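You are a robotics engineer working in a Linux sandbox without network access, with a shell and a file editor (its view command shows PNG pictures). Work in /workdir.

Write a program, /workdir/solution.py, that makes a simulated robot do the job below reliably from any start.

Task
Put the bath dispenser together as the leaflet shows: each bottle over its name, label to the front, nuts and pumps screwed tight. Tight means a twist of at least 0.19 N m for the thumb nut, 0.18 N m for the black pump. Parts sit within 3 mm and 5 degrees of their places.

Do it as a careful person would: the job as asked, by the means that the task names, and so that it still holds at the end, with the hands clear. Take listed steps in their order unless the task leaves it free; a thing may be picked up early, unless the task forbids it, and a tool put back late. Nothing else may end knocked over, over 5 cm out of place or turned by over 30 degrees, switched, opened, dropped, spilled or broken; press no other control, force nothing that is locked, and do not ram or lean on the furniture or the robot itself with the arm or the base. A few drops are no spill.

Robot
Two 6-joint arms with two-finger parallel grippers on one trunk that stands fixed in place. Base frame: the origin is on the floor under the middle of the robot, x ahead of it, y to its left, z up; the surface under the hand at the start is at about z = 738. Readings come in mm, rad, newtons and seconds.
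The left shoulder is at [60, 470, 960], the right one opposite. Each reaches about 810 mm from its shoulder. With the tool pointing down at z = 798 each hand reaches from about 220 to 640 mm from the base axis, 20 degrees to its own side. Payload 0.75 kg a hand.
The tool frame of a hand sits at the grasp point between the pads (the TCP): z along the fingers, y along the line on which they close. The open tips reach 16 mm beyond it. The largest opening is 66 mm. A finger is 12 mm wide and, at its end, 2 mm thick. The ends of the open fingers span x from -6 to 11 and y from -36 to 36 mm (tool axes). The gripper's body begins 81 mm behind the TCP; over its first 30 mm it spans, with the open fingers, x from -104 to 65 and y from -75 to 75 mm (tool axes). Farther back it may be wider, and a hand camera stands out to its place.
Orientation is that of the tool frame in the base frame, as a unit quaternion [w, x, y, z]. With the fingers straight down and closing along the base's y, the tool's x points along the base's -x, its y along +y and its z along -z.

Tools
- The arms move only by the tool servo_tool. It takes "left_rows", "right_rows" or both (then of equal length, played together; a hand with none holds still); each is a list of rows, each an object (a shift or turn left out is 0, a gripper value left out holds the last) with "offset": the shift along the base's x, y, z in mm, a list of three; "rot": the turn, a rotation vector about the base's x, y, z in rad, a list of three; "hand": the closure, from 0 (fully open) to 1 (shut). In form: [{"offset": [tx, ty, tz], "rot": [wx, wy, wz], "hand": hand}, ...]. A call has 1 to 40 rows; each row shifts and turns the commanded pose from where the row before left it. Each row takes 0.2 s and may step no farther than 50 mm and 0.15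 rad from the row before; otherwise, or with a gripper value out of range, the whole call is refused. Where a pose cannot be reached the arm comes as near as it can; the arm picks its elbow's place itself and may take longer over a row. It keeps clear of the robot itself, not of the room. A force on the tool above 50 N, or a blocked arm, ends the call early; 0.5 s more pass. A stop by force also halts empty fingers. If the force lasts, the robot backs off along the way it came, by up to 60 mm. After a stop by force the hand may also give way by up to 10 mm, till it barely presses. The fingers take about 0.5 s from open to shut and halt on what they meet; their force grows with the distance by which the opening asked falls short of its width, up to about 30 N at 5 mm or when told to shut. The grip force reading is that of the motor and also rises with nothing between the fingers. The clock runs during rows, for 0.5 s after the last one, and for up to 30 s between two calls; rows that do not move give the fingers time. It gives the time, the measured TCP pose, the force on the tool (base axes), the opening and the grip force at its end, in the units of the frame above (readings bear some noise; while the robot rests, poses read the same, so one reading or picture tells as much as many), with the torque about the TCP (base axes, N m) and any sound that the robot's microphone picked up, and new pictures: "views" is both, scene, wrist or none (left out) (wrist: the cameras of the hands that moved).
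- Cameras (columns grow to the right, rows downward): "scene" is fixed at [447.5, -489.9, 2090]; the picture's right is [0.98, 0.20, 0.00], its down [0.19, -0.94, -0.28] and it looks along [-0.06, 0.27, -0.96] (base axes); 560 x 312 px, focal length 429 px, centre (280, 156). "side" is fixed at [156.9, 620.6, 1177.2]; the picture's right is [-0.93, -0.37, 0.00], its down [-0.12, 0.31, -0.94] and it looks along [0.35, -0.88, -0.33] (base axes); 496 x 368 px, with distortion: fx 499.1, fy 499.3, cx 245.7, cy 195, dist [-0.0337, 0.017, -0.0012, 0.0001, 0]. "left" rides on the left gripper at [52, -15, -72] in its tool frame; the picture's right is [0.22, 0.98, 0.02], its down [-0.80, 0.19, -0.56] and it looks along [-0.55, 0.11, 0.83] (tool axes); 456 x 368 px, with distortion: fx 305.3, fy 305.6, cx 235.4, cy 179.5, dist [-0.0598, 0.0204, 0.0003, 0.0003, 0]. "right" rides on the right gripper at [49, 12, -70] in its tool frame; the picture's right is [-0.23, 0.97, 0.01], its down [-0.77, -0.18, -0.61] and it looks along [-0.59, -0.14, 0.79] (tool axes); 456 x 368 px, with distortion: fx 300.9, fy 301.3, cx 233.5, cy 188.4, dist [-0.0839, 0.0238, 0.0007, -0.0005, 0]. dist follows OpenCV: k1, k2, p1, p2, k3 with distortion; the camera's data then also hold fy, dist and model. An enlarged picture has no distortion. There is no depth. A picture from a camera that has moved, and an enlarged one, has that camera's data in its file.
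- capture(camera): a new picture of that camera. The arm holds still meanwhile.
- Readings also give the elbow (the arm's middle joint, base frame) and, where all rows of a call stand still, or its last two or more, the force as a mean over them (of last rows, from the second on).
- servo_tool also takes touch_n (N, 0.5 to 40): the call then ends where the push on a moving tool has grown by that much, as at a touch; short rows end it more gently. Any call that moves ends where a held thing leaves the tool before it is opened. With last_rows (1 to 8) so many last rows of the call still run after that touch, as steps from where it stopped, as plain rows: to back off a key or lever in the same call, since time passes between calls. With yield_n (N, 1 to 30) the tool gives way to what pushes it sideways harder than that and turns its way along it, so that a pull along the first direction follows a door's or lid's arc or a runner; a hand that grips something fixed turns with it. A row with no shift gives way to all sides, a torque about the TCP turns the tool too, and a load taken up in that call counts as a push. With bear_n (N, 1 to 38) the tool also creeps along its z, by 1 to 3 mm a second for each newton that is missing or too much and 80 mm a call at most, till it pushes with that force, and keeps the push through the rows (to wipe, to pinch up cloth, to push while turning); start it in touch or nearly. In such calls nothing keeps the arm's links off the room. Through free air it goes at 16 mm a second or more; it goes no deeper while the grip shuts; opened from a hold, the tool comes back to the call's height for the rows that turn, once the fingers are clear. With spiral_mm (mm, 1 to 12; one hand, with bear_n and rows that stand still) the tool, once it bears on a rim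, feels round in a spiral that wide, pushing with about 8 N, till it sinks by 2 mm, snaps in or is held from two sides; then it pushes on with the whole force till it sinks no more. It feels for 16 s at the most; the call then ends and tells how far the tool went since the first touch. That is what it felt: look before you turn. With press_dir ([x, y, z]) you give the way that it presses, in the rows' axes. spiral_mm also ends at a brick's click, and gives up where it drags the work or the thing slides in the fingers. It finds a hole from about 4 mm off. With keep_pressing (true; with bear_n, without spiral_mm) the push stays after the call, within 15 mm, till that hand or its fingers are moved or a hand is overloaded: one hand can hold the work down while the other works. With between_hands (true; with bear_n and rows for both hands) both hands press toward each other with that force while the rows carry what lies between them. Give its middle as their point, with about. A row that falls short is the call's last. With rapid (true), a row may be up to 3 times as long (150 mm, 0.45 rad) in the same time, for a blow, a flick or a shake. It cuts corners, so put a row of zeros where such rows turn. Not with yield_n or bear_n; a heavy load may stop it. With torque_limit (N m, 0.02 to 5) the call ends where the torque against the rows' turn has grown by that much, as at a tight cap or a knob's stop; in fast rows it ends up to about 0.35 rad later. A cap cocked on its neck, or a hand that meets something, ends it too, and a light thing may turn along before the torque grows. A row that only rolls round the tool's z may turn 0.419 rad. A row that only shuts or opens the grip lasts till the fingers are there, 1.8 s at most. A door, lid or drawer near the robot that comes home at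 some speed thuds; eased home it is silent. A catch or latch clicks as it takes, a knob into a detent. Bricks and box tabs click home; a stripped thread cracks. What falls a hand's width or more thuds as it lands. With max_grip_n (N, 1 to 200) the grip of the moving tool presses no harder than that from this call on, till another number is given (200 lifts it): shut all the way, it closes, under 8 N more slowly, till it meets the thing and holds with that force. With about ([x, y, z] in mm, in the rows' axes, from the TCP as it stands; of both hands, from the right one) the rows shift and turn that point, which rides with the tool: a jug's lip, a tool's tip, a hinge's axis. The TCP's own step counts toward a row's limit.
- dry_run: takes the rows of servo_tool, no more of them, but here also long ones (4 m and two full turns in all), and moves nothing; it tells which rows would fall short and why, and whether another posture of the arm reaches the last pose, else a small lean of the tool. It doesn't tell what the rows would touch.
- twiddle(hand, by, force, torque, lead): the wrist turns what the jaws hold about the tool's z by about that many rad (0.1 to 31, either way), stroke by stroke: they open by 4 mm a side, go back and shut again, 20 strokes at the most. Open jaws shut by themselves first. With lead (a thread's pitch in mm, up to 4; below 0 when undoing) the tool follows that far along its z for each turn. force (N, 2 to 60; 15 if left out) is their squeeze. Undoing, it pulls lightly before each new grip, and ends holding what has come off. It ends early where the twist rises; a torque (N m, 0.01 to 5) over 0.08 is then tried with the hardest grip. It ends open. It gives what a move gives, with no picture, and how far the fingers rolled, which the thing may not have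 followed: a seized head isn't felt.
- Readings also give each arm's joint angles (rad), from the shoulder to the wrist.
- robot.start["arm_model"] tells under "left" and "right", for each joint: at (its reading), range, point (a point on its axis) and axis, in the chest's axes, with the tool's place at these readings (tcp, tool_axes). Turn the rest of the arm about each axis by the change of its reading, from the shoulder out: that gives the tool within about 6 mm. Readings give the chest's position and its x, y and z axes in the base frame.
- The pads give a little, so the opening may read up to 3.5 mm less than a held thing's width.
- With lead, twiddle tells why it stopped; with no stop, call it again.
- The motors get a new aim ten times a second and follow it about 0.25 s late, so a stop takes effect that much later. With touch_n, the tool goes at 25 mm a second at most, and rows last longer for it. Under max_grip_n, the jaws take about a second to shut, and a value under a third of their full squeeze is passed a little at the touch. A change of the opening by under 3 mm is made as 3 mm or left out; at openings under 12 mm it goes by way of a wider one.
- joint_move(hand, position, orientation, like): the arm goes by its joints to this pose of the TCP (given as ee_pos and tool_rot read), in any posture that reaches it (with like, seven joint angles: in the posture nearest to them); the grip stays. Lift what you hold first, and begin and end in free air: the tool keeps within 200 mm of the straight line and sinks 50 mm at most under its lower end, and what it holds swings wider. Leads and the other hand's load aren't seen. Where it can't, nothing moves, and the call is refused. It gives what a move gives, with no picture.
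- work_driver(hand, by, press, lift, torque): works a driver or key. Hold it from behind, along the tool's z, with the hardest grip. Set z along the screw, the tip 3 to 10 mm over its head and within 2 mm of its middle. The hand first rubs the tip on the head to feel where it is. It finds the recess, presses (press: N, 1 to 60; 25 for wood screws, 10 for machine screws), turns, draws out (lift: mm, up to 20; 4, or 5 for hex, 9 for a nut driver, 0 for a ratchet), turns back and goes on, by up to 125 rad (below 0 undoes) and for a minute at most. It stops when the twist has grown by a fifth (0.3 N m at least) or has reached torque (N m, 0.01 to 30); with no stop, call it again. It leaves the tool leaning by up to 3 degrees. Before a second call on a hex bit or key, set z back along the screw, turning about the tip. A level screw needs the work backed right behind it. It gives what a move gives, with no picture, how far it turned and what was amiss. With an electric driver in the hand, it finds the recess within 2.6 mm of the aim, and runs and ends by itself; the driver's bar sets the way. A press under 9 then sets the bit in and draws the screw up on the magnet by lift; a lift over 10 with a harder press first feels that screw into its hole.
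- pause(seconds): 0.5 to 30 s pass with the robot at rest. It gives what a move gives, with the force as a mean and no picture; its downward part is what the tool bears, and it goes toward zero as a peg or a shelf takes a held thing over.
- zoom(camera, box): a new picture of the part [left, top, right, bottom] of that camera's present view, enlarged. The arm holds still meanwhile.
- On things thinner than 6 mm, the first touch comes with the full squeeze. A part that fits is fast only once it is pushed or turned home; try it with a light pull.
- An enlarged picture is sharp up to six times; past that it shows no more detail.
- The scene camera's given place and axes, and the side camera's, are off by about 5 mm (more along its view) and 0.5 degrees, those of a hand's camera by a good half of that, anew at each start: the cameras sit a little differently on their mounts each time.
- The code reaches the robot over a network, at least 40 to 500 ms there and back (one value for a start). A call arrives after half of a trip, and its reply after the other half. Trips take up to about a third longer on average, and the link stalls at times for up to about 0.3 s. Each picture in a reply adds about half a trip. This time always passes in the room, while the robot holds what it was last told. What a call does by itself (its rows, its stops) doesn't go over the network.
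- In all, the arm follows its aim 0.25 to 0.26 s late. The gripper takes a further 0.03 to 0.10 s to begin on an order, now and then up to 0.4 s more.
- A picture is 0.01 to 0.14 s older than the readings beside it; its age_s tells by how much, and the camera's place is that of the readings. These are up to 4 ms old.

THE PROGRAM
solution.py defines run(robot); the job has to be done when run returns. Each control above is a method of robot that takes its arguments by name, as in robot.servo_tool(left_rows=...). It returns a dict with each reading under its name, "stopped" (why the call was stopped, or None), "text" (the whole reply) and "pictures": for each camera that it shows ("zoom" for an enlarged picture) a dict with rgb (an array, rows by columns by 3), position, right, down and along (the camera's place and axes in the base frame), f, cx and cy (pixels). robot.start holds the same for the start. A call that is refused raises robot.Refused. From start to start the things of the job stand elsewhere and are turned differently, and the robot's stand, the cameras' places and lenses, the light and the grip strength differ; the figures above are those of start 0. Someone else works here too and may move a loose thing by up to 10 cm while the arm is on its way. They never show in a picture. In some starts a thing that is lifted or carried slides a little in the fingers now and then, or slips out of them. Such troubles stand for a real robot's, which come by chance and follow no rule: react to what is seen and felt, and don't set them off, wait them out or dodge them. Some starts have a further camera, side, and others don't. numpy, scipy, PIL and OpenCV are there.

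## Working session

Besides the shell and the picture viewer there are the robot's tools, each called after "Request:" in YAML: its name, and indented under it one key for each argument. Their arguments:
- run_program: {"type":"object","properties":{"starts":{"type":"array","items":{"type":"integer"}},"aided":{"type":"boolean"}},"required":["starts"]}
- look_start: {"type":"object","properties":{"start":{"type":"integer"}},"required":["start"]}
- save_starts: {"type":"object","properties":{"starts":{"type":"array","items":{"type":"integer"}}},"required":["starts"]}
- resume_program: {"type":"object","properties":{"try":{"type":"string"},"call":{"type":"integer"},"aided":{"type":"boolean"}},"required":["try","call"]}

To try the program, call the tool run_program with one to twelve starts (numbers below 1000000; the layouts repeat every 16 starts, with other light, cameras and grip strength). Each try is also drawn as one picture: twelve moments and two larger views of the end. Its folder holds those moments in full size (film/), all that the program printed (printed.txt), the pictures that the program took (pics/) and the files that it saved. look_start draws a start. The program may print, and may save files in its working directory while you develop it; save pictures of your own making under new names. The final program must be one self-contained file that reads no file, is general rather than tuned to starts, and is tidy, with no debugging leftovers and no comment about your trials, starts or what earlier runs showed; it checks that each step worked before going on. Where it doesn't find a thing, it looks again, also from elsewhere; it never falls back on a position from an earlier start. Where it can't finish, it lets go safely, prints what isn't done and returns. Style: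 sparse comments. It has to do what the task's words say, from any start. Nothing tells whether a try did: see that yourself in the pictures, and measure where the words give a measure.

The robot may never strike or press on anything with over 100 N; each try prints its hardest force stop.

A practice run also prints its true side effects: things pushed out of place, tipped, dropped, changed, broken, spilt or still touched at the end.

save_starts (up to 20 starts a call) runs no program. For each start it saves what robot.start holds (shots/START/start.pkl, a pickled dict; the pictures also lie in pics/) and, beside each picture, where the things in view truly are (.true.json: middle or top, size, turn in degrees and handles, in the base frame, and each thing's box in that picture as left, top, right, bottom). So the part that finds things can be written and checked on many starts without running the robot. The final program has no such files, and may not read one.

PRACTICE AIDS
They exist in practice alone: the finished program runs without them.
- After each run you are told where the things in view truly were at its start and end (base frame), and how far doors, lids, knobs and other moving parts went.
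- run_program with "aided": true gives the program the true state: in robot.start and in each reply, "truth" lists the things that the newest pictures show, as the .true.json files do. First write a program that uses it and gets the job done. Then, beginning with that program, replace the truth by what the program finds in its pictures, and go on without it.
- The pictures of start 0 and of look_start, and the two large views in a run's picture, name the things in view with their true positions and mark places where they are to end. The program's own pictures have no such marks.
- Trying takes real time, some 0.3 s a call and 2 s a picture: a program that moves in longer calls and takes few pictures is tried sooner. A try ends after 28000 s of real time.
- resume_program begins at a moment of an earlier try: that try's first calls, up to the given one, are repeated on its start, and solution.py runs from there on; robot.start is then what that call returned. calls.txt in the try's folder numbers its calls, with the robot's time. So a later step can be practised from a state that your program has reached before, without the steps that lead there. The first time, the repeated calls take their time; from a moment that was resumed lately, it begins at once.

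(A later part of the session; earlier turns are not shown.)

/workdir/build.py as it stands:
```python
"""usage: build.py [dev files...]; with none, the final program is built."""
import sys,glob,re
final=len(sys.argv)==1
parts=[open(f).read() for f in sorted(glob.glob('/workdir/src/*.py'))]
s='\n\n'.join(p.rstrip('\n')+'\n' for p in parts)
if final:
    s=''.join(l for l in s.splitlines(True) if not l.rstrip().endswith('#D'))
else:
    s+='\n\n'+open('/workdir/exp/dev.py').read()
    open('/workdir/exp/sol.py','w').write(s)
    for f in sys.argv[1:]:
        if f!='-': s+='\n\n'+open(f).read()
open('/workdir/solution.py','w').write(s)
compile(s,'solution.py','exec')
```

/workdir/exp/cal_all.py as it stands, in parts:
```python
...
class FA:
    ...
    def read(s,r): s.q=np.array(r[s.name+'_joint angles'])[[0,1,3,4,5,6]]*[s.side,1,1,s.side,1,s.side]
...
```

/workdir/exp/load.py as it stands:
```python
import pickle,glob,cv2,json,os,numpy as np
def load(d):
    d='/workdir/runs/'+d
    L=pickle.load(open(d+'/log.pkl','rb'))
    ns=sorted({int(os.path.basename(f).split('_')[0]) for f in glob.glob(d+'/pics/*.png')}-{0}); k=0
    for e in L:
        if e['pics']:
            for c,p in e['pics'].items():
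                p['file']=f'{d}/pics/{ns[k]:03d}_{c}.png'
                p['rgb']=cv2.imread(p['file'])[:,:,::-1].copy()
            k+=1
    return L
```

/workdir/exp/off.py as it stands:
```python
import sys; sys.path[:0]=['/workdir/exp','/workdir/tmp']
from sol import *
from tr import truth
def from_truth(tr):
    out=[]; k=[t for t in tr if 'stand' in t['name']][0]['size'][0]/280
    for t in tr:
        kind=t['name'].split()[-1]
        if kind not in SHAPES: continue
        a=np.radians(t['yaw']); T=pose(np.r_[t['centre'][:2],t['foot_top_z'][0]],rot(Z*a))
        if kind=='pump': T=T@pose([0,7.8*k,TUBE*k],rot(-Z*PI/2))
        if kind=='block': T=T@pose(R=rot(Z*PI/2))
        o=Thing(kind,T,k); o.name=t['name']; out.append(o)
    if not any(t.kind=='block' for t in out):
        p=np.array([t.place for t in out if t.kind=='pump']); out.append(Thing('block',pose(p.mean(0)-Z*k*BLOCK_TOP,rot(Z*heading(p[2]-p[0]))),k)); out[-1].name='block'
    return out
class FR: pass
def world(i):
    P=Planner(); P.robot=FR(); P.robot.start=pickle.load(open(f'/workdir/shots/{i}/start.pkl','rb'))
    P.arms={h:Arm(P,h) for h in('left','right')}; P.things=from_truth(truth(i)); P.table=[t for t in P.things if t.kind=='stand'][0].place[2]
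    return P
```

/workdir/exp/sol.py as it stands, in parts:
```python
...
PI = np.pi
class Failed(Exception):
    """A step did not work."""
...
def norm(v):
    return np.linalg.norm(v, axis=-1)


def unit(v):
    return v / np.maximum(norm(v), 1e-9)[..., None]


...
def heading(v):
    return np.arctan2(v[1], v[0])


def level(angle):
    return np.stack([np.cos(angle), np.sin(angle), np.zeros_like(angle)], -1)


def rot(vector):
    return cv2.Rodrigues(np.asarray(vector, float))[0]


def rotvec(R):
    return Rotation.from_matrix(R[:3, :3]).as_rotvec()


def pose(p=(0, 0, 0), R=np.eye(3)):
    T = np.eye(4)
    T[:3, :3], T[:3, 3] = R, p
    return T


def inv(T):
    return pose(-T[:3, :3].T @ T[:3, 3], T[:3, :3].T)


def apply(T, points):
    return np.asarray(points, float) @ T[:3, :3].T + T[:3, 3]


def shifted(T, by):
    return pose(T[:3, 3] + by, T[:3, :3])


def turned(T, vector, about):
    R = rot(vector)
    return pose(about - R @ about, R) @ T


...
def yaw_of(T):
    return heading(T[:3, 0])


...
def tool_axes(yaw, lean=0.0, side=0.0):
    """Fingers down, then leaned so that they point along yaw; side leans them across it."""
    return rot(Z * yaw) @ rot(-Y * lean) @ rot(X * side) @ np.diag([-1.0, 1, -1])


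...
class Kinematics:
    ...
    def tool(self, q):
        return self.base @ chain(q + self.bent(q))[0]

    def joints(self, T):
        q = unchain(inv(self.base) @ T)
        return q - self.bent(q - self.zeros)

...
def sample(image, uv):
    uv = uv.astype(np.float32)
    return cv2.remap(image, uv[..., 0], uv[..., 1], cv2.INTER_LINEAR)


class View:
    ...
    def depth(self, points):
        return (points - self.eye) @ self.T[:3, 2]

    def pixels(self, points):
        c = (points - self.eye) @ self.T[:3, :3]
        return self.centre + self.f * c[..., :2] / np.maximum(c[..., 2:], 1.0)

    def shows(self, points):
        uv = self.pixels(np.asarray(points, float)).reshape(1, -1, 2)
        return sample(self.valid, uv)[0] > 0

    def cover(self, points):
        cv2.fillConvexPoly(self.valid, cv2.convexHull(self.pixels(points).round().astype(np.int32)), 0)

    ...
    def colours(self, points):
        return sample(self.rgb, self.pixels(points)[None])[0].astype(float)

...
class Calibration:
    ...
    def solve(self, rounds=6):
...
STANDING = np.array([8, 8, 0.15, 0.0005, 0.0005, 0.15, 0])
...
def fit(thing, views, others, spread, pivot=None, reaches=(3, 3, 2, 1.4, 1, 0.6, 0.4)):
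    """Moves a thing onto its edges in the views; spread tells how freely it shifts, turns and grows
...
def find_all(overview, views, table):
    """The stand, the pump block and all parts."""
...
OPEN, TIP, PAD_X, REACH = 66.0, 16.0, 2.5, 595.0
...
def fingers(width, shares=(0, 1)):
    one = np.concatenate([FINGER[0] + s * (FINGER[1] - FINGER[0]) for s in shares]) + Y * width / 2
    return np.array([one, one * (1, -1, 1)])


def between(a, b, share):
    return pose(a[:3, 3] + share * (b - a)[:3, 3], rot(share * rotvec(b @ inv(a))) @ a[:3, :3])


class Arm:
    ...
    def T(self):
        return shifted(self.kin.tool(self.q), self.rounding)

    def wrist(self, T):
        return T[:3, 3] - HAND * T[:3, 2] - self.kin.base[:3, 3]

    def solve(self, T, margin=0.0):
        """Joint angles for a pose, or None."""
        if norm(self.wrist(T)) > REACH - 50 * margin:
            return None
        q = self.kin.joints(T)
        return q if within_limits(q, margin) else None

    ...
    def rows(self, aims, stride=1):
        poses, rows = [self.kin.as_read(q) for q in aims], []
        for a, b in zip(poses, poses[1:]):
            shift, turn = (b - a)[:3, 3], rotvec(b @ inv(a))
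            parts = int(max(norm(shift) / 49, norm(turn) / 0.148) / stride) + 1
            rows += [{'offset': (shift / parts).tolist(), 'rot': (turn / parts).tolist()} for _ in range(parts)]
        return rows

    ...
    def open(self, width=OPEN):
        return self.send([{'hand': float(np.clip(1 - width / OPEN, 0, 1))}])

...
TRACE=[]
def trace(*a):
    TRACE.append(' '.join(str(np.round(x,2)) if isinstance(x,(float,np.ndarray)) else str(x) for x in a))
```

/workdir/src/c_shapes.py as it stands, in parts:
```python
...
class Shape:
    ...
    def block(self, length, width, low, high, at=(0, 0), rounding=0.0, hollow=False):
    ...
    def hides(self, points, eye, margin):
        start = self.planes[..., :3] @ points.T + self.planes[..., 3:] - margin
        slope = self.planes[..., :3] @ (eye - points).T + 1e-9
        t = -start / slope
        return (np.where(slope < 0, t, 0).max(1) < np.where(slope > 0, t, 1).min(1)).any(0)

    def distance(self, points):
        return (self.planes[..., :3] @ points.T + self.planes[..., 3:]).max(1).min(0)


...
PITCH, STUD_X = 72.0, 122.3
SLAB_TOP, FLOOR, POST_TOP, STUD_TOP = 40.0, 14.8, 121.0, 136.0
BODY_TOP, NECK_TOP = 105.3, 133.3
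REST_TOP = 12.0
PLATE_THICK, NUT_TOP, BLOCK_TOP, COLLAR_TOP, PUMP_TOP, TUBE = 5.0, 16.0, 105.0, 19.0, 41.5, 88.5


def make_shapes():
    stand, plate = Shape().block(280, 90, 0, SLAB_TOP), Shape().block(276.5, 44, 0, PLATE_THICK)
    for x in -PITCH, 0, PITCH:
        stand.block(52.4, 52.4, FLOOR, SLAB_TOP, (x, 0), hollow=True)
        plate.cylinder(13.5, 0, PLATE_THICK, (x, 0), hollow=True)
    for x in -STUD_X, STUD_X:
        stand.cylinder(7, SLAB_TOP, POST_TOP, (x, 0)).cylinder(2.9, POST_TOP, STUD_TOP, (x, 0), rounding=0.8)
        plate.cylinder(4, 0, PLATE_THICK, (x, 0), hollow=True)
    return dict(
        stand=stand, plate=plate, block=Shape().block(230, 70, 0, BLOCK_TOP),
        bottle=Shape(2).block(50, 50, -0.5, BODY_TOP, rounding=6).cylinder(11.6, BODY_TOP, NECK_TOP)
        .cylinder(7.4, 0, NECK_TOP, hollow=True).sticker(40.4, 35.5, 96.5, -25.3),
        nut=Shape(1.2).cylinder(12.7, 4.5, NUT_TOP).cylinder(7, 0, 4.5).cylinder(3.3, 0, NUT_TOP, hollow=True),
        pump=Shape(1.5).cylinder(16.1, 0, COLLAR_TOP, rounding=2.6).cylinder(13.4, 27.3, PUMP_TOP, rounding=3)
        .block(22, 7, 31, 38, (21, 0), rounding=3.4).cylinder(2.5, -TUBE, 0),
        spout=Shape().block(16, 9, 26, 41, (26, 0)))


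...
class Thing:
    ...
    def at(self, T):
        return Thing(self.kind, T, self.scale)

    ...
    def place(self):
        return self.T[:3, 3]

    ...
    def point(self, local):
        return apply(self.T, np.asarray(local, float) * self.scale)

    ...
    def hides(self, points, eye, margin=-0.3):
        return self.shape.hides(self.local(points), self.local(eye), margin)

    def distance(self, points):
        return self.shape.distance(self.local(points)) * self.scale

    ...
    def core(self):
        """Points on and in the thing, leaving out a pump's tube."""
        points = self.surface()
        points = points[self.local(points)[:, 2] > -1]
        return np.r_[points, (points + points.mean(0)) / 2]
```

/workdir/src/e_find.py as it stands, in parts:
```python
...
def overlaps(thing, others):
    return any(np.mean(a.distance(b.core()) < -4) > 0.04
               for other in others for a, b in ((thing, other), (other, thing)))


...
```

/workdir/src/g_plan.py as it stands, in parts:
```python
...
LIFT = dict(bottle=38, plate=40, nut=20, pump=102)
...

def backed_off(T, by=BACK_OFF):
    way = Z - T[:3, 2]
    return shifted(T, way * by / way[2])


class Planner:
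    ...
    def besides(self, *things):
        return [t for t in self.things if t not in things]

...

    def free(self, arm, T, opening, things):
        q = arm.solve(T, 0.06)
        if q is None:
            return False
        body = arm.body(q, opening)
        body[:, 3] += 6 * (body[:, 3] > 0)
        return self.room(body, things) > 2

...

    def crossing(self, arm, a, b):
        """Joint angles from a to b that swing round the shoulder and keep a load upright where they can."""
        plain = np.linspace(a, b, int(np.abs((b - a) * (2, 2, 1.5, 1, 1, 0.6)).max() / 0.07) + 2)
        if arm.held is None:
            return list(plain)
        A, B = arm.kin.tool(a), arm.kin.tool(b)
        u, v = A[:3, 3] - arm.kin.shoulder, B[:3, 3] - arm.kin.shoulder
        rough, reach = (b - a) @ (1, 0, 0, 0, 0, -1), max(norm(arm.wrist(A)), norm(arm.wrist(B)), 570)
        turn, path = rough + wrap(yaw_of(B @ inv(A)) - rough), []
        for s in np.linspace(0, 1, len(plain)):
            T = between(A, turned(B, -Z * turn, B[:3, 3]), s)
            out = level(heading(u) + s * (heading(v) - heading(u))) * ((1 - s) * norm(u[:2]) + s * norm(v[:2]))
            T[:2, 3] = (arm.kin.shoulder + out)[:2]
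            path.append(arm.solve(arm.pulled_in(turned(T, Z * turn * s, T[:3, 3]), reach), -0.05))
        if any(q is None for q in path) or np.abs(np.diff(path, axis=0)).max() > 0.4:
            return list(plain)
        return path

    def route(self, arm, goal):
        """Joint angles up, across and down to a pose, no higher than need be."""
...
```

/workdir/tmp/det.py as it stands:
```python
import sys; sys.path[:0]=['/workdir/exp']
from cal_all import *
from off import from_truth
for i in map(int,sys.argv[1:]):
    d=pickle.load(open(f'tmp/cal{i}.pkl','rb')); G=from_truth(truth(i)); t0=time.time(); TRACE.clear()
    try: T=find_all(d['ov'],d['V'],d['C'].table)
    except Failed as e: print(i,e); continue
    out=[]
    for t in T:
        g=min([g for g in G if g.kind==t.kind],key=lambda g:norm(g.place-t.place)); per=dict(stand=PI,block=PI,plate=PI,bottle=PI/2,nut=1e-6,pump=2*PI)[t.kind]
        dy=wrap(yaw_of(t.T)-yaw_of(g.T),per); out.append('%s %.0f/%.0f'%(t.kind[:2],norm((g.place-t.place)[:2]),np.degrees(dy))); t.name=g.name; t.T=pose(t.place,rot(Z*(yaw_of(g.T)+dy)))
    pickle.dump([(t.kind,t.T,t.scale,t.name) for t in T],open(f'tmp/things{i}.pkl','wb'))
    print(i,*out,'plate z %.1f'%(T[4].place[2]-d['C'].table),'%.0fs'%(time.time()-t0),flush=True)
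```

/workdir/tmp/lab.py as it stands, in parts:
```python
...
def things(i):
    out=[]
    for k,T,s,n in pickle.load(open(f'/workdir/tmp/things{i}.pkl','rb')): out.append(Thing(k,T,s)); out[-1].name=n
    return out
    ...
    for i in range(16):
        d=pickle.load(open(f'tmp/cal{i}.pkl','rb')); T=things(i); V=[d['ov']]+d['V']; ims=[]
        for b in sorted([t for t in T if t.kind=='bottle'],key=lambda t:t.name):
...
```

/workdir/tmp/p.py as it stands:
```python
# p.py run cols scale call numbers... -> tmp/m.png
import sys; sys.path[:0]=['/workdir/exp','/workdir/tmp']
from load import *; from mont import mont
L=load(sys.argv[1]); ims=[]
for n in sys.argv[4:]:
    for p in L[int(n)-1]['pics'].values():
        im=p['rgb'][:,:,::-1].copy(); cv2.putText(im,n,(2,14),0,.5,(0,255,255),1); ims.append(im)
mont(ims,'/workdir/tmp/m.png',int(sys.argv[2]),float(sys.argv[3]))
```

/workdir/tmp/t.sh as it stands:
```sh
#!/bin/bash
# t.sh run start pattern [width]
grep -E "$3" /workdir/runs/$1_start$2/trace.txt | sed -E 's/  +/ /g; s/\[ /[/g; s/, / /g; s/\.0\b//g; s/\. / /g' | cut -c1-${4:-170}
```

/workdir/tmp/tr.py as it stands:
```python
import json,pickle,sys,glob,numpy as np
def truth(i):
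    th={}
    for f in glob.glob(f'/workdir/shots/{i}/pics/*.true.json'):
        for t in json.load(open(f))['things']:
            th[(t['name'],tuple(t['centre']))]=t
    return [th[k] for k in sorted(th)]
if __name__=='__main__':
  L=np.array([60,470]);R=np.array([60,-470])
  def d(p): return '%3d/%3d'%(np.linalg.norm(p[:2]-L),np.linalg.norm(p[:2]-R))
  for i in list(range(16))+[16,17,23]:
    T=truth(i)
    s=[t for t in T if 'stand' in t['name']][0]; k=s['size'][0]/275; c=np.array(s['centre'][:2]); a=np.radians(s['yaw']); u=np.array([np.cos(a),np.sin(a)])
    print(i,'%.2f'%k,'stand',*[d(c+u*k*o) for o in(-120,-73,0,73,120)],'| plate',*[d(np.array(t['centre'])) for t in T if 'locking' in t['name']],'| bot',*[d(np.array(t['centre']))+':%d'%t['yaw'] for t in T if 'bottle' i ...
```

View /workdir/tmp/m.png

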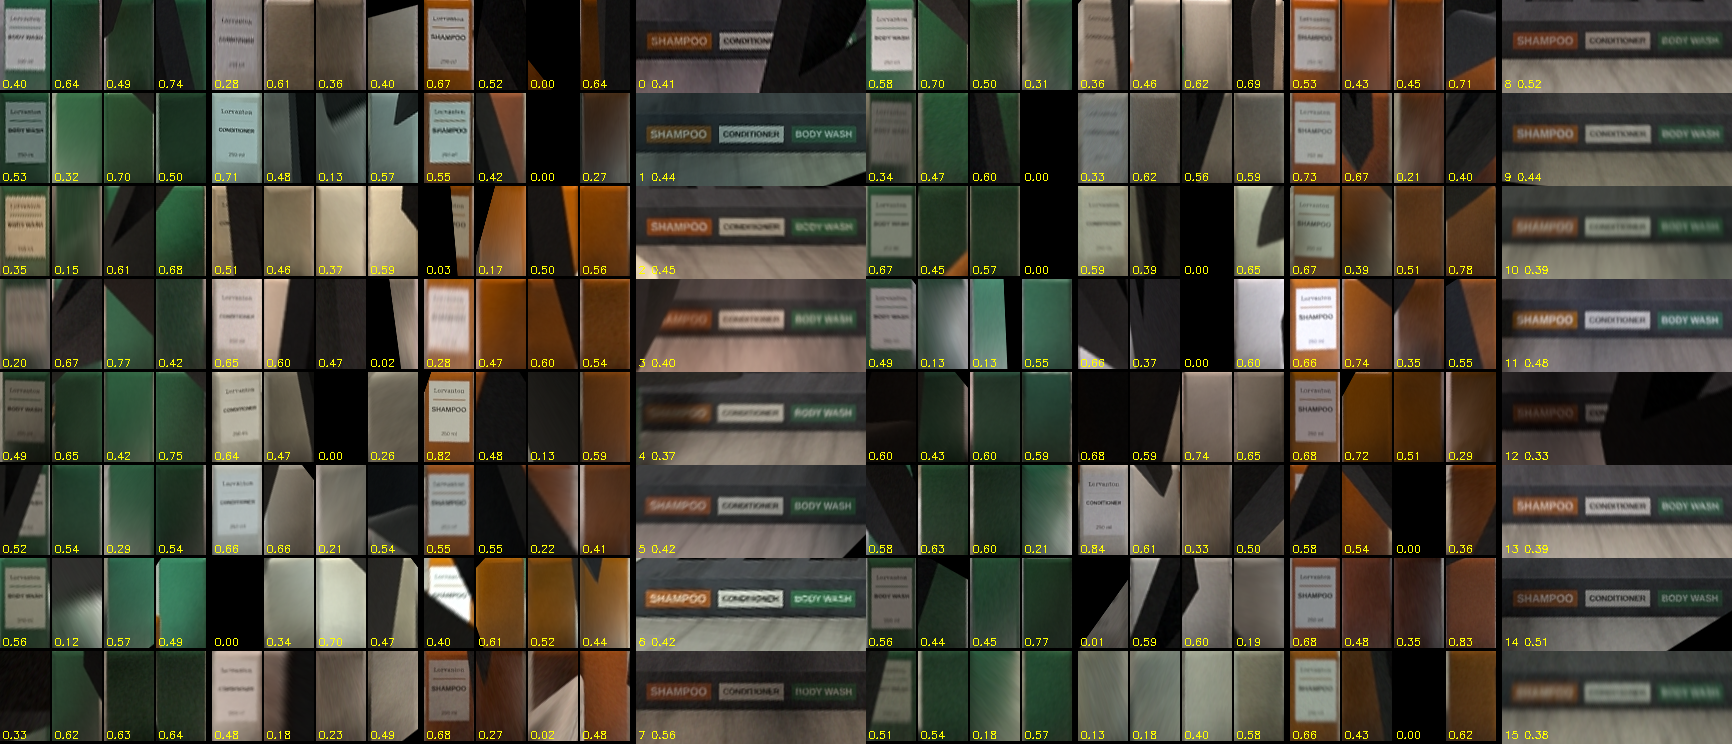

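```bash
cd /workdir && python3 - <<'E'
import sys; sys.path[:0]=['/workdir/exp']
from cal_all import *
d=pickle.load(open(f'tmp/cal11.pkl','rb')); T=find_all(d['ov'],d['V'],d['C'].table); print('\n'.join(t for t in TRACE if 'nut' in t)); print([t['centre'] for t in truth(11) if 'nut' in t['name']])
E
```

```text
candidate nut 1.38 [ 491.03 -232.86  732.71]
candidate nut 1.32 [630.06 -81.97 732.71]
candidate nut 1.31 [ 395.75 -230.12  732.71]
candidate nut 1.27 [ 606.79 -149.68  732.71]
candidate nut 1.23 [653.9  -15.62 732.71]
candidate nut 0.49 [ 468.   -432.    732.71]
candidate nut 0.48 [ 390.   -402.    732.71]
[[397.0, -229.0, 742.0], [493.0, -231.0, 742.0]]
```

```bash
cd /workdir && python3 - <<'E'
import sys; sys.path[:0]=['/workdir/exp']
import cal_all
from cal_all import *
for i in range(16):
    d=pickle.load(open(f'tmp/cal{i}.pkl','rb'))
    for v in d['V']:
        for f in fingers(64,(-0.015,1)): v.cover(apply(d['arms'][v.name].kin.tool(v.q),f))
    pickle.dump(d,open(f'tmp/cal{i}.pkl','wb'))
s=open('src/e_find.py').read()
s=s.replace("""    return any(np.mean(a.distance(b.core()) < -4) > 0.04
               for other in others for a, b in ((thing, other), (other, thing)))""","""    return any(np.mean(a.distance(b.core()) < (1 if a.kind == 'plate' else -4)) > 0.06
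               for other in others for a, b in ((thing, other), (other, thing)))""")
s+='''

# ---------------------------------------------------------------- reading labels and name tags

def front_patches(thing, xs, y, zs, views, others):
    """The colours of a grid on a thing's front from each view that shows it, with the view's sharpness."""
    grid = thing.point(np.stack(np.broadcast_arrays(xs, y, zs[:, None]), -1))
    points = grid[::3, ::3].reshape(-1, 3)
    for view in views:
        facing = -unit(view.eye - points.mean(0)) @ thing.T[:3, 1]
        if facing > 0.1 and view.shows(points).all() and not any(t.hides(points, view.eye, 1).any() for t in others):
            yield sample(view.rgb, view.pixels(grid)).astype(float), min(facing * view.f / view.depth(points).mean(), 1)


def label_signs(bottle, views, others):
    """For each quarter turn: the evidence that it brings the label to the bottle's front."""
    zs, signs = np.arange(39.0, 94), np.zeros(4)
    shading = np.vander((zs - 66) / 28, 3)
    for quarter in range(4):
        face = bottle.at(bottle.T @ pose(R=rot(Z * quarter * PI / 2)))
        for patch, sharpness in front_patches(face, np.arange(-12.0, 13), -25, zs, views, others):
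            profile, fits = np.log(patch.mean((1, 2)) + 5), []
            for shift in np.arange(-2, 2.1, 0.5) / max(sharpness, 0.25) ** 0.7:
                lines = sum(ink * np.exp(-0.5 * (zs - z - shift) ** 2 / (size ** 2 + 0.5 / sharpness ** 2))
                            for z, size, ink in LABEL_LINES)
                terms = np.c_[-lines, shading]
                weights = np.linalg.lstsq(terms, profile, rcond=None)[0]
                fits.append(weights[0] / (np.std(profile - terms @ weights) + 0.008))
            trace('label', quarter, sharpness, max(fits))  #D
            signs[quarter] += sharpness * np.clip(max(fits) / 2 - 2, -1, 2)
    return signs


def hue(colours):
    logs = np.log(np.reshape(colours, (-1, 3)) + 8)
    return np.median(logs - logs.mean(1, keepdims=True), axis=0)


def bottle_hue(bottle, view):
    rim = level(np.arange(0, 2 * PI, 0.1))
    rim = bottle.point(np.concatenate([rim / np.abs(rim).max(1, keepdims=True) * 21 + z * Z for z in (99, 102, 105)]))
    return hue(view.colours(rim))


def assign(seen, known):
    """For each seen hue the index of the known one that it is, whatever the colour cast."""
    seen, known = np.array(seen), np.array(known)
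    return min(itertools.permutations(range(len(known))), key=lambda order: ((seen - known[list(order)]) ** 2).sum())


def tag_hues(stand, views, others):
    """The hues of the three name tags against the slate, or None where one was not seen."""
    hues = []
    for x in -PITCH, 0, PITCH:
        patches = front_patches(stand, x + np.arange(-24.0, 25, 2), -45, np.arange(13.0, 38), views, others)
        found = [hue(patch[:14]) - hue(patch[20:]) for patch, _ in patches]
        if not found:
            return None
        hues.append(np.median(found, axis=0))
    return hues
'''
open('src/e_find.py','w').write(s)
s=open('src/c_shapes.py').read()
s=s.replace("\n\ndef make_shapes","LABEL_LINES = (85, 1.6, 0.45), (75, 0.8, 0.5), (65, 1.8, 1.0), (42.5, 1.3, 0.3)  # height, size, darkness\n\n\ndef make_shapes",1)
open('src/c_shapes.py','w').write(s)
E
python3 build.py -; cat > tmp/lab2.py <<'E'
import sys; sys.path[:0]=['/workdir/tmp']
from lab import *
A=[]
for i in range(16):
    d=pickle.load(open(f'tmp/cal{i}.pkl','rb')); T=things(i); V=[d['ov']]+d['V']; out=[]
    B=sorted([t for t in T if t.kind=='bottle'],key=lambda t:t.name)[::-1]
    for b in B:
        TRACE.clear(); out.append(label_signs(b,V,[t for t in T if t is not b]).round(1)); A+=[list(map(float,t.split()[1:])) for t in TRACE]
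    h=tag_hues(T[0],V,T[1:]); bh=[bottle_hue(b,d['ov']) for b in B]
    print(i,*out,h and assign(h,bh),h and np.round([x[0]-x[1] for x in h],1),np.round([x[0]-x[1] for x in bh],1))
A=np.array(A)
for lo,hi in((0,.15),(.15,.25),(.25,.4),(.4,1.1)):
    m=(A[:,1]>lo)&(A[:,1]<=hi); print(lo,hi,np.percentile(A[m&(A[:,0]==0),2],[0,10,50]),np.percentile(A[m&(A[:,0]>0),2],[50,90,100]))
E
python3 tmp/lab2.py
```

```text
0 [ 2.9 -1.1  0.  -0.1] [ 0.2 -1.  -0.7 -0.4] [ 0.7 -1.8 -0.5 -0.8] (0, 1, 2) [ 0.4  0.  -0.3] [ 0.7  0.1 -0.7]
1 [ 3.4 -0.5  0.  -0.3] [ 1.1 -0.2  0.  -0.2] [ 0.7 -0.6 -1.6 -0.6] (0, 1, 2) [ 0.3  0.  -0.3] [ 0.5 -0.  -0.3]
2 [ 0.   0.  -0.1 -1.2] [ 0.6 -0.6 -0.4 -0.3] [ 0.3  0.1 -0.9 -1.3] (0, 1, 2) [ 0.4  0.  -0.3] [ 0.7  0.1 -0.5]
3 [ 0.4 -1.3 -1.5 -1.4] [ 0.8 -0.1  0.   0. ] [ 0.1 -0.4 -1.6 -0.6] (0, 1, 2) [ 0.2  0.  -0.2] [ 0.6  0.1 -0.4]
4 [ 1.1 -0.6  0.  -1. ] [ 1.2 -0.5  0.  -0.3] [ 0.5 -0.7 -1.1 -1.5] (0, 1, 2) [ 0.1  0.  -0.2] [ 0.6  0.1 -0.5]
5 [ 2.1 -1.9  0.  -0.4] [ 1.3 -1.8 -0.4 -0.2] [ 0.7 -0.8 -0.7 -1.7] (0, 1, 2) [ 0.3  0.  -0.2] [ 0.6  0.  -0.4]
6 [ 0.3 -2.2 -0.2  0. ] [ 0.  -0.3 -1.7 -0.6] [ 0.7  0.  -0.6 -1.1] (0, 1, 2) [ 0.3  0.  -0.3] [ 0.4 -0.1 -0.7]
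7 [ 2.2  0.   0.  -1.1] [ 0.5 -0.1 -0.2 -1. ] [ 0.1 -0.6 -1.2 -0.9] (0, 1, 2) [ 0.3  0.  -0.2] [ 0.6  0.1 -0.2]
8 [ 2.9 -1.2 -0.5 -0.5] [ 0.  -0.5 -3.  -0.6] [ 1.9 -2.6 -1.1 -0.6] (0, 1, 2) [ 0.4  0.  -0.2] [ 0.7  0.1 -0.6]
9 [ 1.7 -0.9 -0.4 -0.1] [ 0.3 -1.9 -0.6 -0.9] [ 0.3 -2.5 -1.   0. ] (0, 1, 2) [ 0.2  0.  -0.2] [ 0.7  0.1 -0.4]
10 [ 3.3 -1.2 -0.7 -0.4] [ 1.  -0.1  0.  -0.4] [ 1.5 -1.  -0.8  0. ] (0, 1, 2) [ 0.2  0.  -0.2] [ 0.5 -0.  -0.4]
11 [ 2.5 -1.5 -0.4 -0.9] [ 0.7  0.   0.  -0.9] [ 1.1 -0.1  0.  -1. ] (0, 1, 2) [ 0.2  0.  -0.3] [ 0.5  0.1 -0.4]
12 [ 2.  -2.1 -1.1 -0.5] [ 0.5 -0.7 -1.4 -3.2] [ 1.4  0.  -0.8 -2.5] (0, 1, 2) [ 0.3  0.  -0.2] [ 0.6  0.1 -0.5]
13 [ 1.4 -1.5  0.  -0.4] [ 0.8 -1.2 -0.5 -0.5] [ 0.6 -1.9 -1.4 -0.2] (0, 1, 2) [ 0.3  0.  -0.3] [ 0.7  0.1 -0.4]
14 [ 5.  -0.6 -0.4 -1.4] [ 0.  -1.9 -2.   0. ] [ 0.5 -0.8 -0.8 -1.1] (0, 1, 2) [ 0.3  0.  -0.3] [ 0.6  0.1 -0.2]
15 [ 5.6 -0.2  0.  -0.9] [-0.1 -0.1 -0.9 -1. ] [ 1.2 -1.  -0.2 -2. ] (0, 1, 2) [ 0.2  0.  -0.2] [ 0.5 -0.  -0.5]
0 0.15 [1.93 3.89 5.05] [1.57 3.94 8.  ]
0.15 0.25 [3.31 4.01 4.89] [1.24 2.27 5.33]
0.25 0.4 [4.41 4.71 5.51] [0.83 1.28 1.62]
0.4 1.1 [4.6  5.17 6.14] [0.5  0.95 1.74]
```

```bash
cd /workdir && cat > tmp/w.py <<'E'
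import sys; sys.path[:0]=['/workdir/exp']
from off import *
run,h,lo,hi=sys.argv[1],sys.argv[2],int(sys.argv[3]),int(sys.argv[4])
L=pickle.load(open(f'runs/{run}/log.pkl','rb')); q0=0
for e in L[lo-1:hi]:
    if e['name']=='zoom': continue
    r=e['r']; q=np.array(r[h+'_joint angles'])[[0,1,3,4,5,6]]; rows=e['args'].get(h+'_rows',[{}])
    if rows!=[{}]: print(e['n'],len(rows),rows[0].get('hand',''),((q-q0)*1000).round().astype(int),r[h+'_contact_force'],r[h+'_ft_torque'],r[h+'_grip_width'],(r['stopped'] or '')[:130])
    q0=q
E
python3 tmp/w.py 016_start10 right 313 343; python3 tmp/w.py 016_start5 right 259 276;  tmp/t.sh 016 10 'look nut|gripped'; python3 tmp/p.py 016_start10 4 0.8 322 337 342 349
```

```text
313 2  [ 902  874  787 -311 1297  986] [2.4, 1.3, -6.8] [0.28, -0.05, 0.09] 49.7 
314 1 1.0 [ 0 -1 -3  0  2  0] [-3.1, -6.5, -3.8] [0.31, -0.46, 0.19] 31.5 
315 3  [  7  33 -58 -15  50  79] [-14.7, -20.0, 0.2] [0.34, 0.2, 0.23] 31.5 
316 1 0.2479099434605282 [ 4  0  0 -4  0 14] [-3.1, -4.8, 1.4] [-0.15, 0.24, -0.09] 49.3 
317 5  [ 10 -26 -94   5 121 -34] [2.1, 2.1, -6.3] [0.12, -0.25, 0.07] 49.3 
318 28  [ -230    12   -33   625    33 -2160] [-20.2, -15.7, -4.2] [0.05, -0.32, -0.05] 49.3 
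319 1 0.2479099435356107 [ 0  2 -2  0  0  0] [-21.0, -16.7, -4.4] [0.03, -0.28, -0.09] 49.3 
323 6  [  12   10  119    0 -143  -33] [6.0, 5.5, 3.8] [-0.25, 0.1, 0.06] 49.3 
324 2  [  0   0  15   2 -14  -2] [5.9, 4.3, 2.8] [-0.25, 0.06, 0.05] 49.3 
325 2  [ 0  0 -1 -4  8 -2] [-13.9, -12.2, -2.7] [0.27, -0.1, -0.07] 49.3 
326 2  [  4   5 -13   0  -8   0] [-18.8, -16.7, -2.3] [0.13, -0.22, -0.05] 49.3 
327 2  [ 0 -5  9  7  7  5] [23.7, 20.4, 0.2] [-0.21, 0.0, 0.08] 49.3 
328 2  [  0  -2  21   0 -20  -8] [23.6, 19.7, -0.3] [-0.15, 0.25, 0.03] 49.3 
329 2  [  0   6 -26  -8  23  12] [-19.5, -15.7, -1.0] [0.22, -0.11, -0.06] 49.3 
330 1 1.0 [  0   5 -11  -2   7   0] [-20.9, -16.0, -0.2] [0.36, -0.17, -0.08] 31.5 
331 21  [  1 -11  18  -4 -10   2] [-20.5, -16.3, -2.7] [0.24, -0.32, -0.05] 31.5 stopped in row 2 (right hand): the torque grew by the amount asked; the commanded pose is now the measured one
333 4  [  2 -21  40  -5 -40  62] [25.0, 20.5, -1.5] [-0.41, 0.48, 0.24] 31.5 
338 4  [  9 -19  35 -21 -33  36] [24.5, 18.1, -1.0] [-0.3, 0.65, 0.78] 31.5 
343 1 0.2479099435356107 [  0 -16   2   2 -16  56] [21.7, 20.2, 0.2] [-0.26, 0.11, 0.11] 49.3 
259 2  [  700   724  1021    73  1386 -2880] [0.3, 1.1, 4.2] [-0.11, 0.29, -0.04] 46.3 
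260 1 1.0 [2 0 0 0 0 2] [-9.7, -7.2, 2.7] [0.09, -0.12, -0.01] 29.1 
261 40  [   1   20  -31    4   17 1372] [11.5, 10.1, 5.7] [-0.32, 0.2, -0.08] 29.1 stopped in row 15 (right hand): the torque grew by the amount asked; the commanded pose is now the measured one
263 4  [ 2 -6  7  0 -5 44] [21.7, 16.4, -4.9] [-0.39, 0.32, 0.26] 29.1 
268 4  [ 0 -1  3 -2 -3 82] [-14.8, -13.0, -5.8] [-0.03, 0.21, 0.21] 29.1 
273 4  [  0   7 -12   0   8  75] [-4.0, -5.0, -2.2] [-0.19, 0.52, 0.35] 29.1 
99 145 gripped 50.8 [0.4 0.8 -0 -0.2 0.1 0.1]
120 184 gripped 50.8 [-0.2 -0.1 1.2 0.2 0.1 -0.4]
148 215 gripped 31.5 [0.3 0.3 1 -0.1 0.1 0.1]
353 513 look nut right 0 26.28 (0.16 130) [2.4 0 0 -0 -0 0.3]
357 519 gripped 0 [0.3 0.4 1.1 -0.3 0.2 -0.1]
```

View /workdir/tmp/m.png

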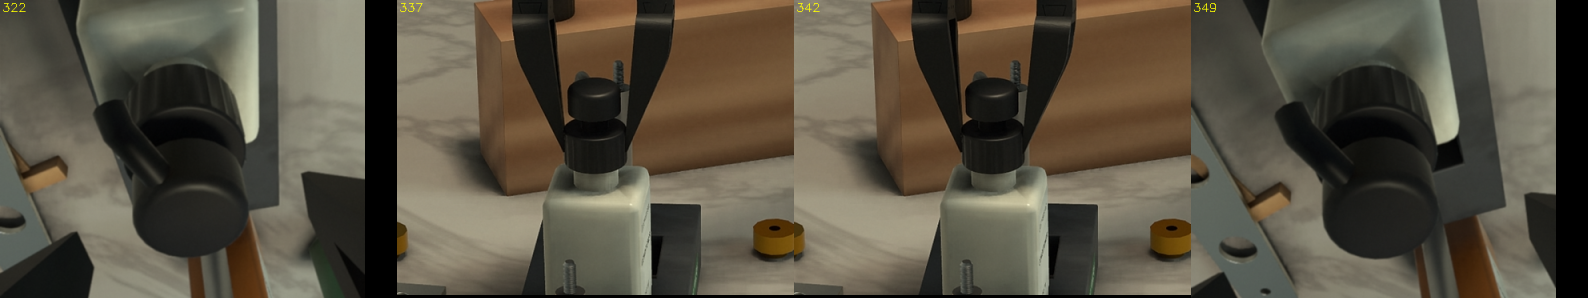

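```bash
cd /workdir
python3 tmp/det.py 11; cat > tmp/conf.py <<'E'
import sys; sys.path[:0]=['/workdir/tmp']
from lab import *
A={}; rng=np.random.default_rng(0)
for i in range(16):
    d=pickle.load(open(f'tmp/cal{i}.pkl','rb')); T=things(i); ov=d['ov']; c={}; sm=ov.smooth
    ov.smooth=lambda s: c[round(s,1)] if round(s,1) in c else c.setdefault(round(s,1),sm(s))
    for t in T:
        O=[o for o in T if o is not t]; A.setdefault(t.kind,[[],[]])[0].append(fit(t.at(t.T),[ov],O,STANDING,reaches=(3,2,1.4,1))[0])
        for j in range(5):
            u=t.at(shifted(t.T,level(rng.uniform(0,7))*rng.uniform(15,100))); A[t.kind][1].append(fit(u,[ov],O,STANDING,reaches=(3,2,1.4,1))[0])
for k,(a,b) in A.items(): print(k,np.percentile(a,[0,10,50]),np.percentile(b,[50,90,100]))
E
python3 tmp/conf.py
```

```text
11 st 3/-0 bo 2/-0 bo 2/0 bo 2/-2 pl 3/-0 bl 3/-1 pu 3/-1 pu 4/0 pu 2/-1 nu 3/0 nu 2/0 plate z 9.0 11s
stand [0.62 0.69 0.76] [0.2  0.34 0.47]
bottle [0.39 0.49 0.58] [0.17 0.23 0.33]
plate [0.48 0.51 0.62] [0.14 0.3  0.55]
block [0.47 0.53 0.67] [0.17 0.27 0.58]
pump [0.43 0.52 0.59] [0.17 0.23 0.45]
nut [0.29 0.34 0.5 ] [0.14 0.19 0.56]
```

```bash
cd /workdir && python3 - <<'E'
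s=open('src/g_plan.py').read()
a=s.index('LIFT = '); b=s.index('def backed_off')
s=s[:a]+'''LIFT = dict(bottle=38, plate=36, nut=20, pump=110)
BACK_OFF = 45
LEANS = np.radians(np.arange(-50, 51, 5))
AROUND = np.radians(np.arange(0, 360, 15))


class Grasp:
    """A tool pose in a part's frame, with the lowest corner of the fingertips at the given spot."""

    def __init__(self, part, spot, yaw, lean, width, side=0.0, cost=0.0, in_hole=False):
        R = tool_axes(yaw, lean, side)
        middle = part.scale * np.array(spot) + Z * (3 * np.cos(lean) + 5.5 * abs(np.sin(lean)))
        self.T = pose(middle - R @ (PAD_X, 0, TIP - 3), R)
        self.width, self.lean, self.in_hole = width * part.scale, lean, in_hole
        self.opening = min(OPEN, self.width + 16)
        self.lift = 5 if in_hole else LIFT[part.kind] * part.scale
        self.cost = cost + 2 * lean ** 2 + 0.5 * max(-lean, 0) + 4 * abs(side)

    def spares(self, part):
        """Whether the fingers pass a pump's spout."""
        if part.kind != 'pump':
            return True
        shut, spread = [apply(self.T, fingers(width, np.linspace(0, 0.8, 12)).reshape(-1, 3))
                        for width in (self.width - 2, self.opening - 2)]
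        swept = np.concatenate([shut] + [spread + (backed_off(self.T, by) - self.T)[:3, 3] for by in (12, 24, 36)])
        return Thing('spout', pose(), part.scale).distance(swept).min() > 1.5


def round_grasp(part, yaw, lean):
    low, width = (5, 25) if part.kind == 'nut' else (6, 32)
    return Grasp(part, (0, 0, low - 4 * abs(lean)), yaw, lean, width)


def grasps(part):
    """Families of grasps that the part's symmetry makes alike, the best first."""
    if part.kind == 'bottle':
        found = [[Grasp(part, (0, 0, 82), yaw, lean, 50)] for yaw in AROUND[::6] for lean in LEANS]
        found += [[Grasp(part, (0, 0, 112), yaw, lean, 23, cost=1.2)] for yaw in AROUND for lean in LEANS]
    elif part.kind == 'plate':
        found = []
        for lean, side in itertools.product(LEANS, np.linspace(-0.2, 0.2, 5)):
            found += [[Grasp(part, (x * np.cos(yaw), 0, -2.5 + 8 * abs(side)), yaw, lean, 44, side, abs(x) / 250)
                       for yaw in (0, PI)] for x in (0, -36, 36, -112, 112)]
            found += [[Grasp(part, (x, 0, 0), yaw, lean, 55, side, 2, True)] for x in (-111, 111) for yaw in (-PI / 2, PI / 2)]
    else:
        found = [[round_grasp(part, yaw, lean) for yaw in AROUND] for lean in LEANS]
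    return sorted(found, key=lambda family: family[0].cost)


'''+s[b:]
a=s.index('    def free('); b=s.index('    def crossing(')
s=s[:a]+'''    def clearance(self, arm, T, opening, things):
        q = arm.solve(T, 0.06)
        if q is None:
            return -1.0
        body = arm.body(q, opening)
        body[:, 3] += 6 * (body[:, 3] > 0)
        return self.room(body, things) - 2

    def ease(self, arm, grasp, part, at):
        """How well the arm can take the part from this pose, or leave it there; 0 if it cannot."""
        T, others = at @ grasp.T, self.besides(part)
        lifted, backed = shifted(T, Z * grasp.lift), backed_off(T)
        if T[2, 2] > -0.5 or any(arm.solve(p, 0.06) is None for p in (lifted, T, backed)) or not grasp.spares(part):
            return 0.0
        least = 8.0
        for tool, opening, rise in [(between(T, backed, s), grasp.opening, 0) for s in (0, 0.4, 1)] + [
                (lifted, grasp.width + 6, grasp.lift)]:
            itself = [] if grasp.in_hole else [part.at(shifted(at, Z * rise))]
            least = min(least, self.clearance(arm, tool, opening, others))
            if least <= 0 or self.clearance(arm, tool, opening, itself) <= 0:
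                return 0.0
        q = arm.solve(T)
        return 10 + least - abs(q[5]) - 4 * abs(q[3])

    def best_way(self, arm, family, part, at):
        ease, grasp = max(((self.ease(arm, grasp, part, at), grasp) for grasp in family), key=lambda pair: pair[0])
        return grasp if ease > 0 else None

    def ways(self, part, start, end, families):
        """Arms and grasps that carry the part, each with the pose in which it then ends."""
        for family, arm in itertools.product(families, self.arms.values()):
            last = self.best_way(arm, family, part, end)
            first = last and (last if start is end else self.best_way(arm, family, part, start))
            if first:
                yield arm, first, end @ last.T @ inv(first.T), family

    def stopovers(self, part):
        """Poses in which a part can be left to be taken anew."""
        if part.kind == 'plate':
            return [turned(shifted(part.T, -8 * X), Z * by, part.place) for by in np.radians([-15, 15, -22, 22, -30, 30])]
        if part.kind == 'pump':
            necks = [pose(t.point(Z * PUMP_SET)) for t in self.things if t.kind == 'bottle']
            return [T for T in necks if norm(T[:3, 3] - part.place) > 30]
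        spots = np.array([[x, y, self.table] for x in range(290, 421, 15) for y in range(-150, 151, 15)])
        room = np.min([t.distance(spots + 8 * Z) for t in self.besides(part)], 0)
        far = np.max([norm((spots - arm.kin.shoulder)[:, :2]) for arm in self.arms.values()], 0)
        order = np.argsort(np.maximum(far, 560) - 2 * np.minimum(room, 90) + 0.1 * np.abs(spots[:, 0] - 340))
        return [pose(spots[i], rot(Z * yaw)) for i in order[room[order] > 50][:9:3]
                for yaw in (AROUND[::2] if part.kind == 'bottle' else [0])]

    def next_leg(self, part, goal):
        """The arm, grasp and destination of the next leg of a part's way to its goal."""
        families = grasps(part)
        plans = [(way[1].cost, way) for way in itertools.islice(self.ways(part, part.T, goal, families), 1)]
        detour = 0.4 if part.kind in ('bottle', 'nut') else 0.5
        if not plans or plans[0][0] > detour:
            firsts, lasts = [[way[3] for way in itertools.islice(self.ways(part, T, T, families), count)]
                             for T, count in ((part.T, 12), (goal, 150 if part.kind == 'plate' else 12))]
            rivals = [t for t in self.besides(part) if part.kind != 'pump' or t.kind == 'pump']
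            for spot in self.stopovers(part):
                if all(t.distance(part.at(spot).core()).min() > 8 for t in rivals):
                    first = next(self.ways(part, part.T, spot, firsts), None)
                    last = first and next(self.ways(part, first[2], goal, lasts), None)
                    if last:
                        turn = norm(rotvec(goal @ inv(first[2]))) + norm(rotvec(part.T @ inv(first[2])))
                        plans.append((detour + 0.3 * first[1].cost + last[1].cost + 0.01 * turn, first))
        if not plans:
            raise Failed(f'the {part.kind} is out of reach')
        return min(plans, key=lambda plan: plan[0])[1][:3]

    def sweeps(self, part):
        """Arms, leans and falling runs of tool yaws along which a seated part can be turned."""
        others, centre, found = self.besides(part), pose(part.place), []
        for lean, arm in itertools.product(np.radians([0, 8, 15, 20, 25, 30, 35, 40]), self.arms.values()):
            def fits(yaw):
                grasp = round_grasp(part, yaw, lean)
                T = centre @ grasp.T
                return (norm(arm.wrist(T)) < REACH - 7 and arm.solve(backed_off(T)) is not None
                        and self.clearance(arm, T, grasp.opening - 4, others) > 0)

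            yaws = heading(part.place - arm.kin.shoulder) + np.radians(np.arange(165, -166, -5))
            runs = [list(run) for good, run in itertools.groupby(yaws, fits) if good]
            found += [(arm, lean, np.array(run)) for run in runs if len(run) > 7]
        return found

    def next_stroke(self, part, sweeps, last_arm):
        """The longest and most upright of the sweeps, begun where the fingers pass the spout."""
        best = 0, None
        for arm, lean, yaws in sweeps:
            for first, yaw in enumerate(yaws[:-3]):
                worth = (min(len(yaws) - first, 44) + 0.01 * len(yaws)) * (1 - lean) * (1 + 0.6 * (arm is last_arm))
                if worth > best[0] and round_grasp(part, yaw - yaw_of(part.T), lean).spares(part):
                    best = worth, (arm, lean, yaws[first:])
        if best[1] is None:
            raise Failed(f'the {part.kind} cannot be turned')
        return best[1]

'''+s[b:]
open('src/g_plan.py','w').write(s)
s=open('src/c_shapes.py').read()
s=s.replace("REST_TOP = 12.0\n","REST_TOP = 12.0\nNUT_SET, PUMP_SET, PUMP_HOME = 131.5, 122.7, 117.3\n").replace("block(16, 9, 26, 41, (26, 0))","block(16, 7, 28, 40, (25, 0))")
open('src/c_shapes.py','w').write(s)
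E
python3 build.py -; cat > tmp/plan.py <<'E'
import sys; sys.path[:0]=['/workdir/exp']
from off import *
rng=np.random.default_rng(int(os.environ.get('SEED',0)))
def bring(P,t,goal,out):
    s=t.kind[0]+':'
    for leg in range(3):
        try: a,g,to=P.next_leg(t,goal)
        except Failed: s+='FAIL'; t.T=goal; break
        s+='%s%d'%(a.name[0].upper(),round(np.degrees(g.lean)))+('n' if t.kind=='bottle' and g.width<30 else '')+('@%d'%abs(apply(g.T,(PAD_X,0,13))[0])+'h'*g.in_hole if t.kind=='plate' else '')
        try:
            a.q=a.kin.joints(shifted(t.T@g.T,Z*g.lift)); a.held,a.grip,a.width=t,inv(g.T),g.width
            if not g.in_hole: P.route(a,shifted(to@g.T,Z*g.lift))
        except Failed: s+='NOROUTE'
        a.held=None; t.T=to
        if norm(to[:3,3]-goal[:3,3])<1: break
    out.append(s)
def screw(P,t,turns,out):
    sw=P.sweeps(t); a=None; tot=0; L=[]
    try:
        while tot<turns*2*PI and len(L)<40:
            a,l,ys=P.next_stroke(t,sw,a); d=min(ys[0]-ys[-1],turns*2*PI-tot+.01); tot+=d; t.T=t.T@pose(R=rot(-Z*d)); L.append((a.name[0].upper(),round(np.degrees(l))))
    except Failed: out[-1]+='STUCK'
    out[-1]+='(%d%s%d)'%(len(L),''.join(sorted({x[0] for x in L})),max([x[1] for x in L]+[0])); t.T=shifted(t.T,-5*Z)
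for i in map(int,sys.argv[1:]):
    P=world(i); K=lambda k:[t for t in P.things if t.kind==k]; S=K('stand')[0]; out=[]; t0=time.time(); at=lambda *p: pose(S.point(p),S.T[:3,:3])
    for b,x in zip(sorted(K('bottle'),key=lambda t:t.name),(72,0,-72)): bring(P,b,at(x,0,FLOOR),out)
    bring(P,K('plate')[0],at(0,0,POST_TOP),out)
    for t,x in zip(K('nut'),(-STUD_X,STUD_X)): bring(P,t,at(x,0,NUT_SET),out); screw(P,t,6,out)
    for t,x in zip(sorted(K('pump'),key=lambda t:t.place[0]),(-72,0,72)): bring(P,t,at(x,0,FLOOR+PUMP_SET),out); screw(P,t,rng.uniform(1.7,2.7),out)
    print(i,*out,'%.0fs'%(time.time()-t0),flush=True)
E
cat > tmp/par.sh <<'E'
#!/bin/bash
cd /workdir; (python3 $1 0 1 2 3 4 5 6 7 > tmp/o1.txt 2>&1 &  python3 $1 8 9 10 11 12 13 14 15 > tmp/o2.txt 2>&1; wait); cat tmp/o1.txt tmp/o2.txt
E
chmod +x tmp/par.sh; tmp/par.sh tmp/plan.py
```

```text
0 b:L0R15 b:R0 b:L20R0 p:R10@35 n:R15(18R20) n:R5(7R0) p:R10(6R8) p:R0(3R0) p:R0(3R0) 6s
1 b:L0R0 b:L0R0 b:L40 p:R5@114 n:R30(22L25) n:FAIL(7R0) p:R30(8LR35) p:R15(8R8) p:R0(4R0) 10s
2 b:L5R0 b:L20 b:L-40 p:R35@110hR25@111 n:R30L10(18L20) n:FAIL(7R0) p:R15L40(9L40) p:R30(10LR40) p:R15(7R20) 16s
3 b:L0R0 b:L0R5 b:L40 p:R5@108 n:R0L15(20L25) n:R0(7R0) p:R30(11LR40) p:R15(8R20) p:R0(3R0) 9s
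4 b:L0R-5 b:L0R20 b:L15NOROUTE p:L20@114 n:FAIL(17L8) n:R30(7R0) p:R45(10L40) p:R35(7R35) p:R25(8R20) 9s
5 b:R25 b:L0R0 b:L30R5 p:R5@106 n:R15(18L20) n:R0(7R0) p:R20(6R20) p:R5(4R0) p:R0(3R0) 5s
6 b:L0R30 b:L25L15 b:L0NOROUTE p:FAIL n:R0L0(7L0) n:R-40R10(18R15) p:R30L35(3L0) p:R40(9LR35) p:R35(8R25) 16s
7 b:L0R10 b:L0R-25 b:L35 p:L-25@108hL30@109 n:R-5L15(20L20) n:FAIL(7R0) p:R50(10L35) p:R35(12LR40) p:R20(8R20) 13s
8 b:L0R0 b:L-25R0 b:L0R0 p:R0@0 n:R15(18R15) n:R5(7R0) p:R5(3R0) p:R0(3R0) p:R0(2R0) 5s
9 b:L-20R0 b:L0R0 b:L0R15 p:R10@38 n:R25(22R35) n:R15(7R0) p:R25(6R40) p:R10(3R0) p:R0(4R0) 6s
10 b:L0R0 b:L0R15 b:L10NOROUTE p:L15@118 n:R0L0(7L0) n:R25(7R0) p:R40(8L25) p:R25(8R40) p:R10(3R0) 10s
11 b:L0R0 b:L5R20 b:L40 p:R10@110 n:R20L15(22L20) n:FAIL(7R0) p:R40(13L40) p:R25(11R30) p:R10(4R8) 11s
12 b:R30R0 b:R15 b:L0R0 p:R10@0 n:R0(7R0) n:FAIL(7R0) p:R0(4R0) p:R0(2R0) p:R0(3R0) 8s
13 b:L0R0 b:L0R5 b:L20L10 p:R-15@0 n:R15L0(7L0) n:FAIL(7R0) p:R30(7LR30) p:R20(8R20) p:R0(3R0) 11s
14 b:R0 b:L50nR0 b:L0R15 p:R15@33 n:R25(31R30) n:FAIL(7R0) p:R25(8R35) p:R10(3R0) p:R0(3R0) 7s
15 b:L0R0 b:L15 b:L0 p:L10@103 n:R5L0(7L0) n:R0(7R0) p:R25L20(5L8) p:R25(10LR30) p:R40(7R15) 9s
```

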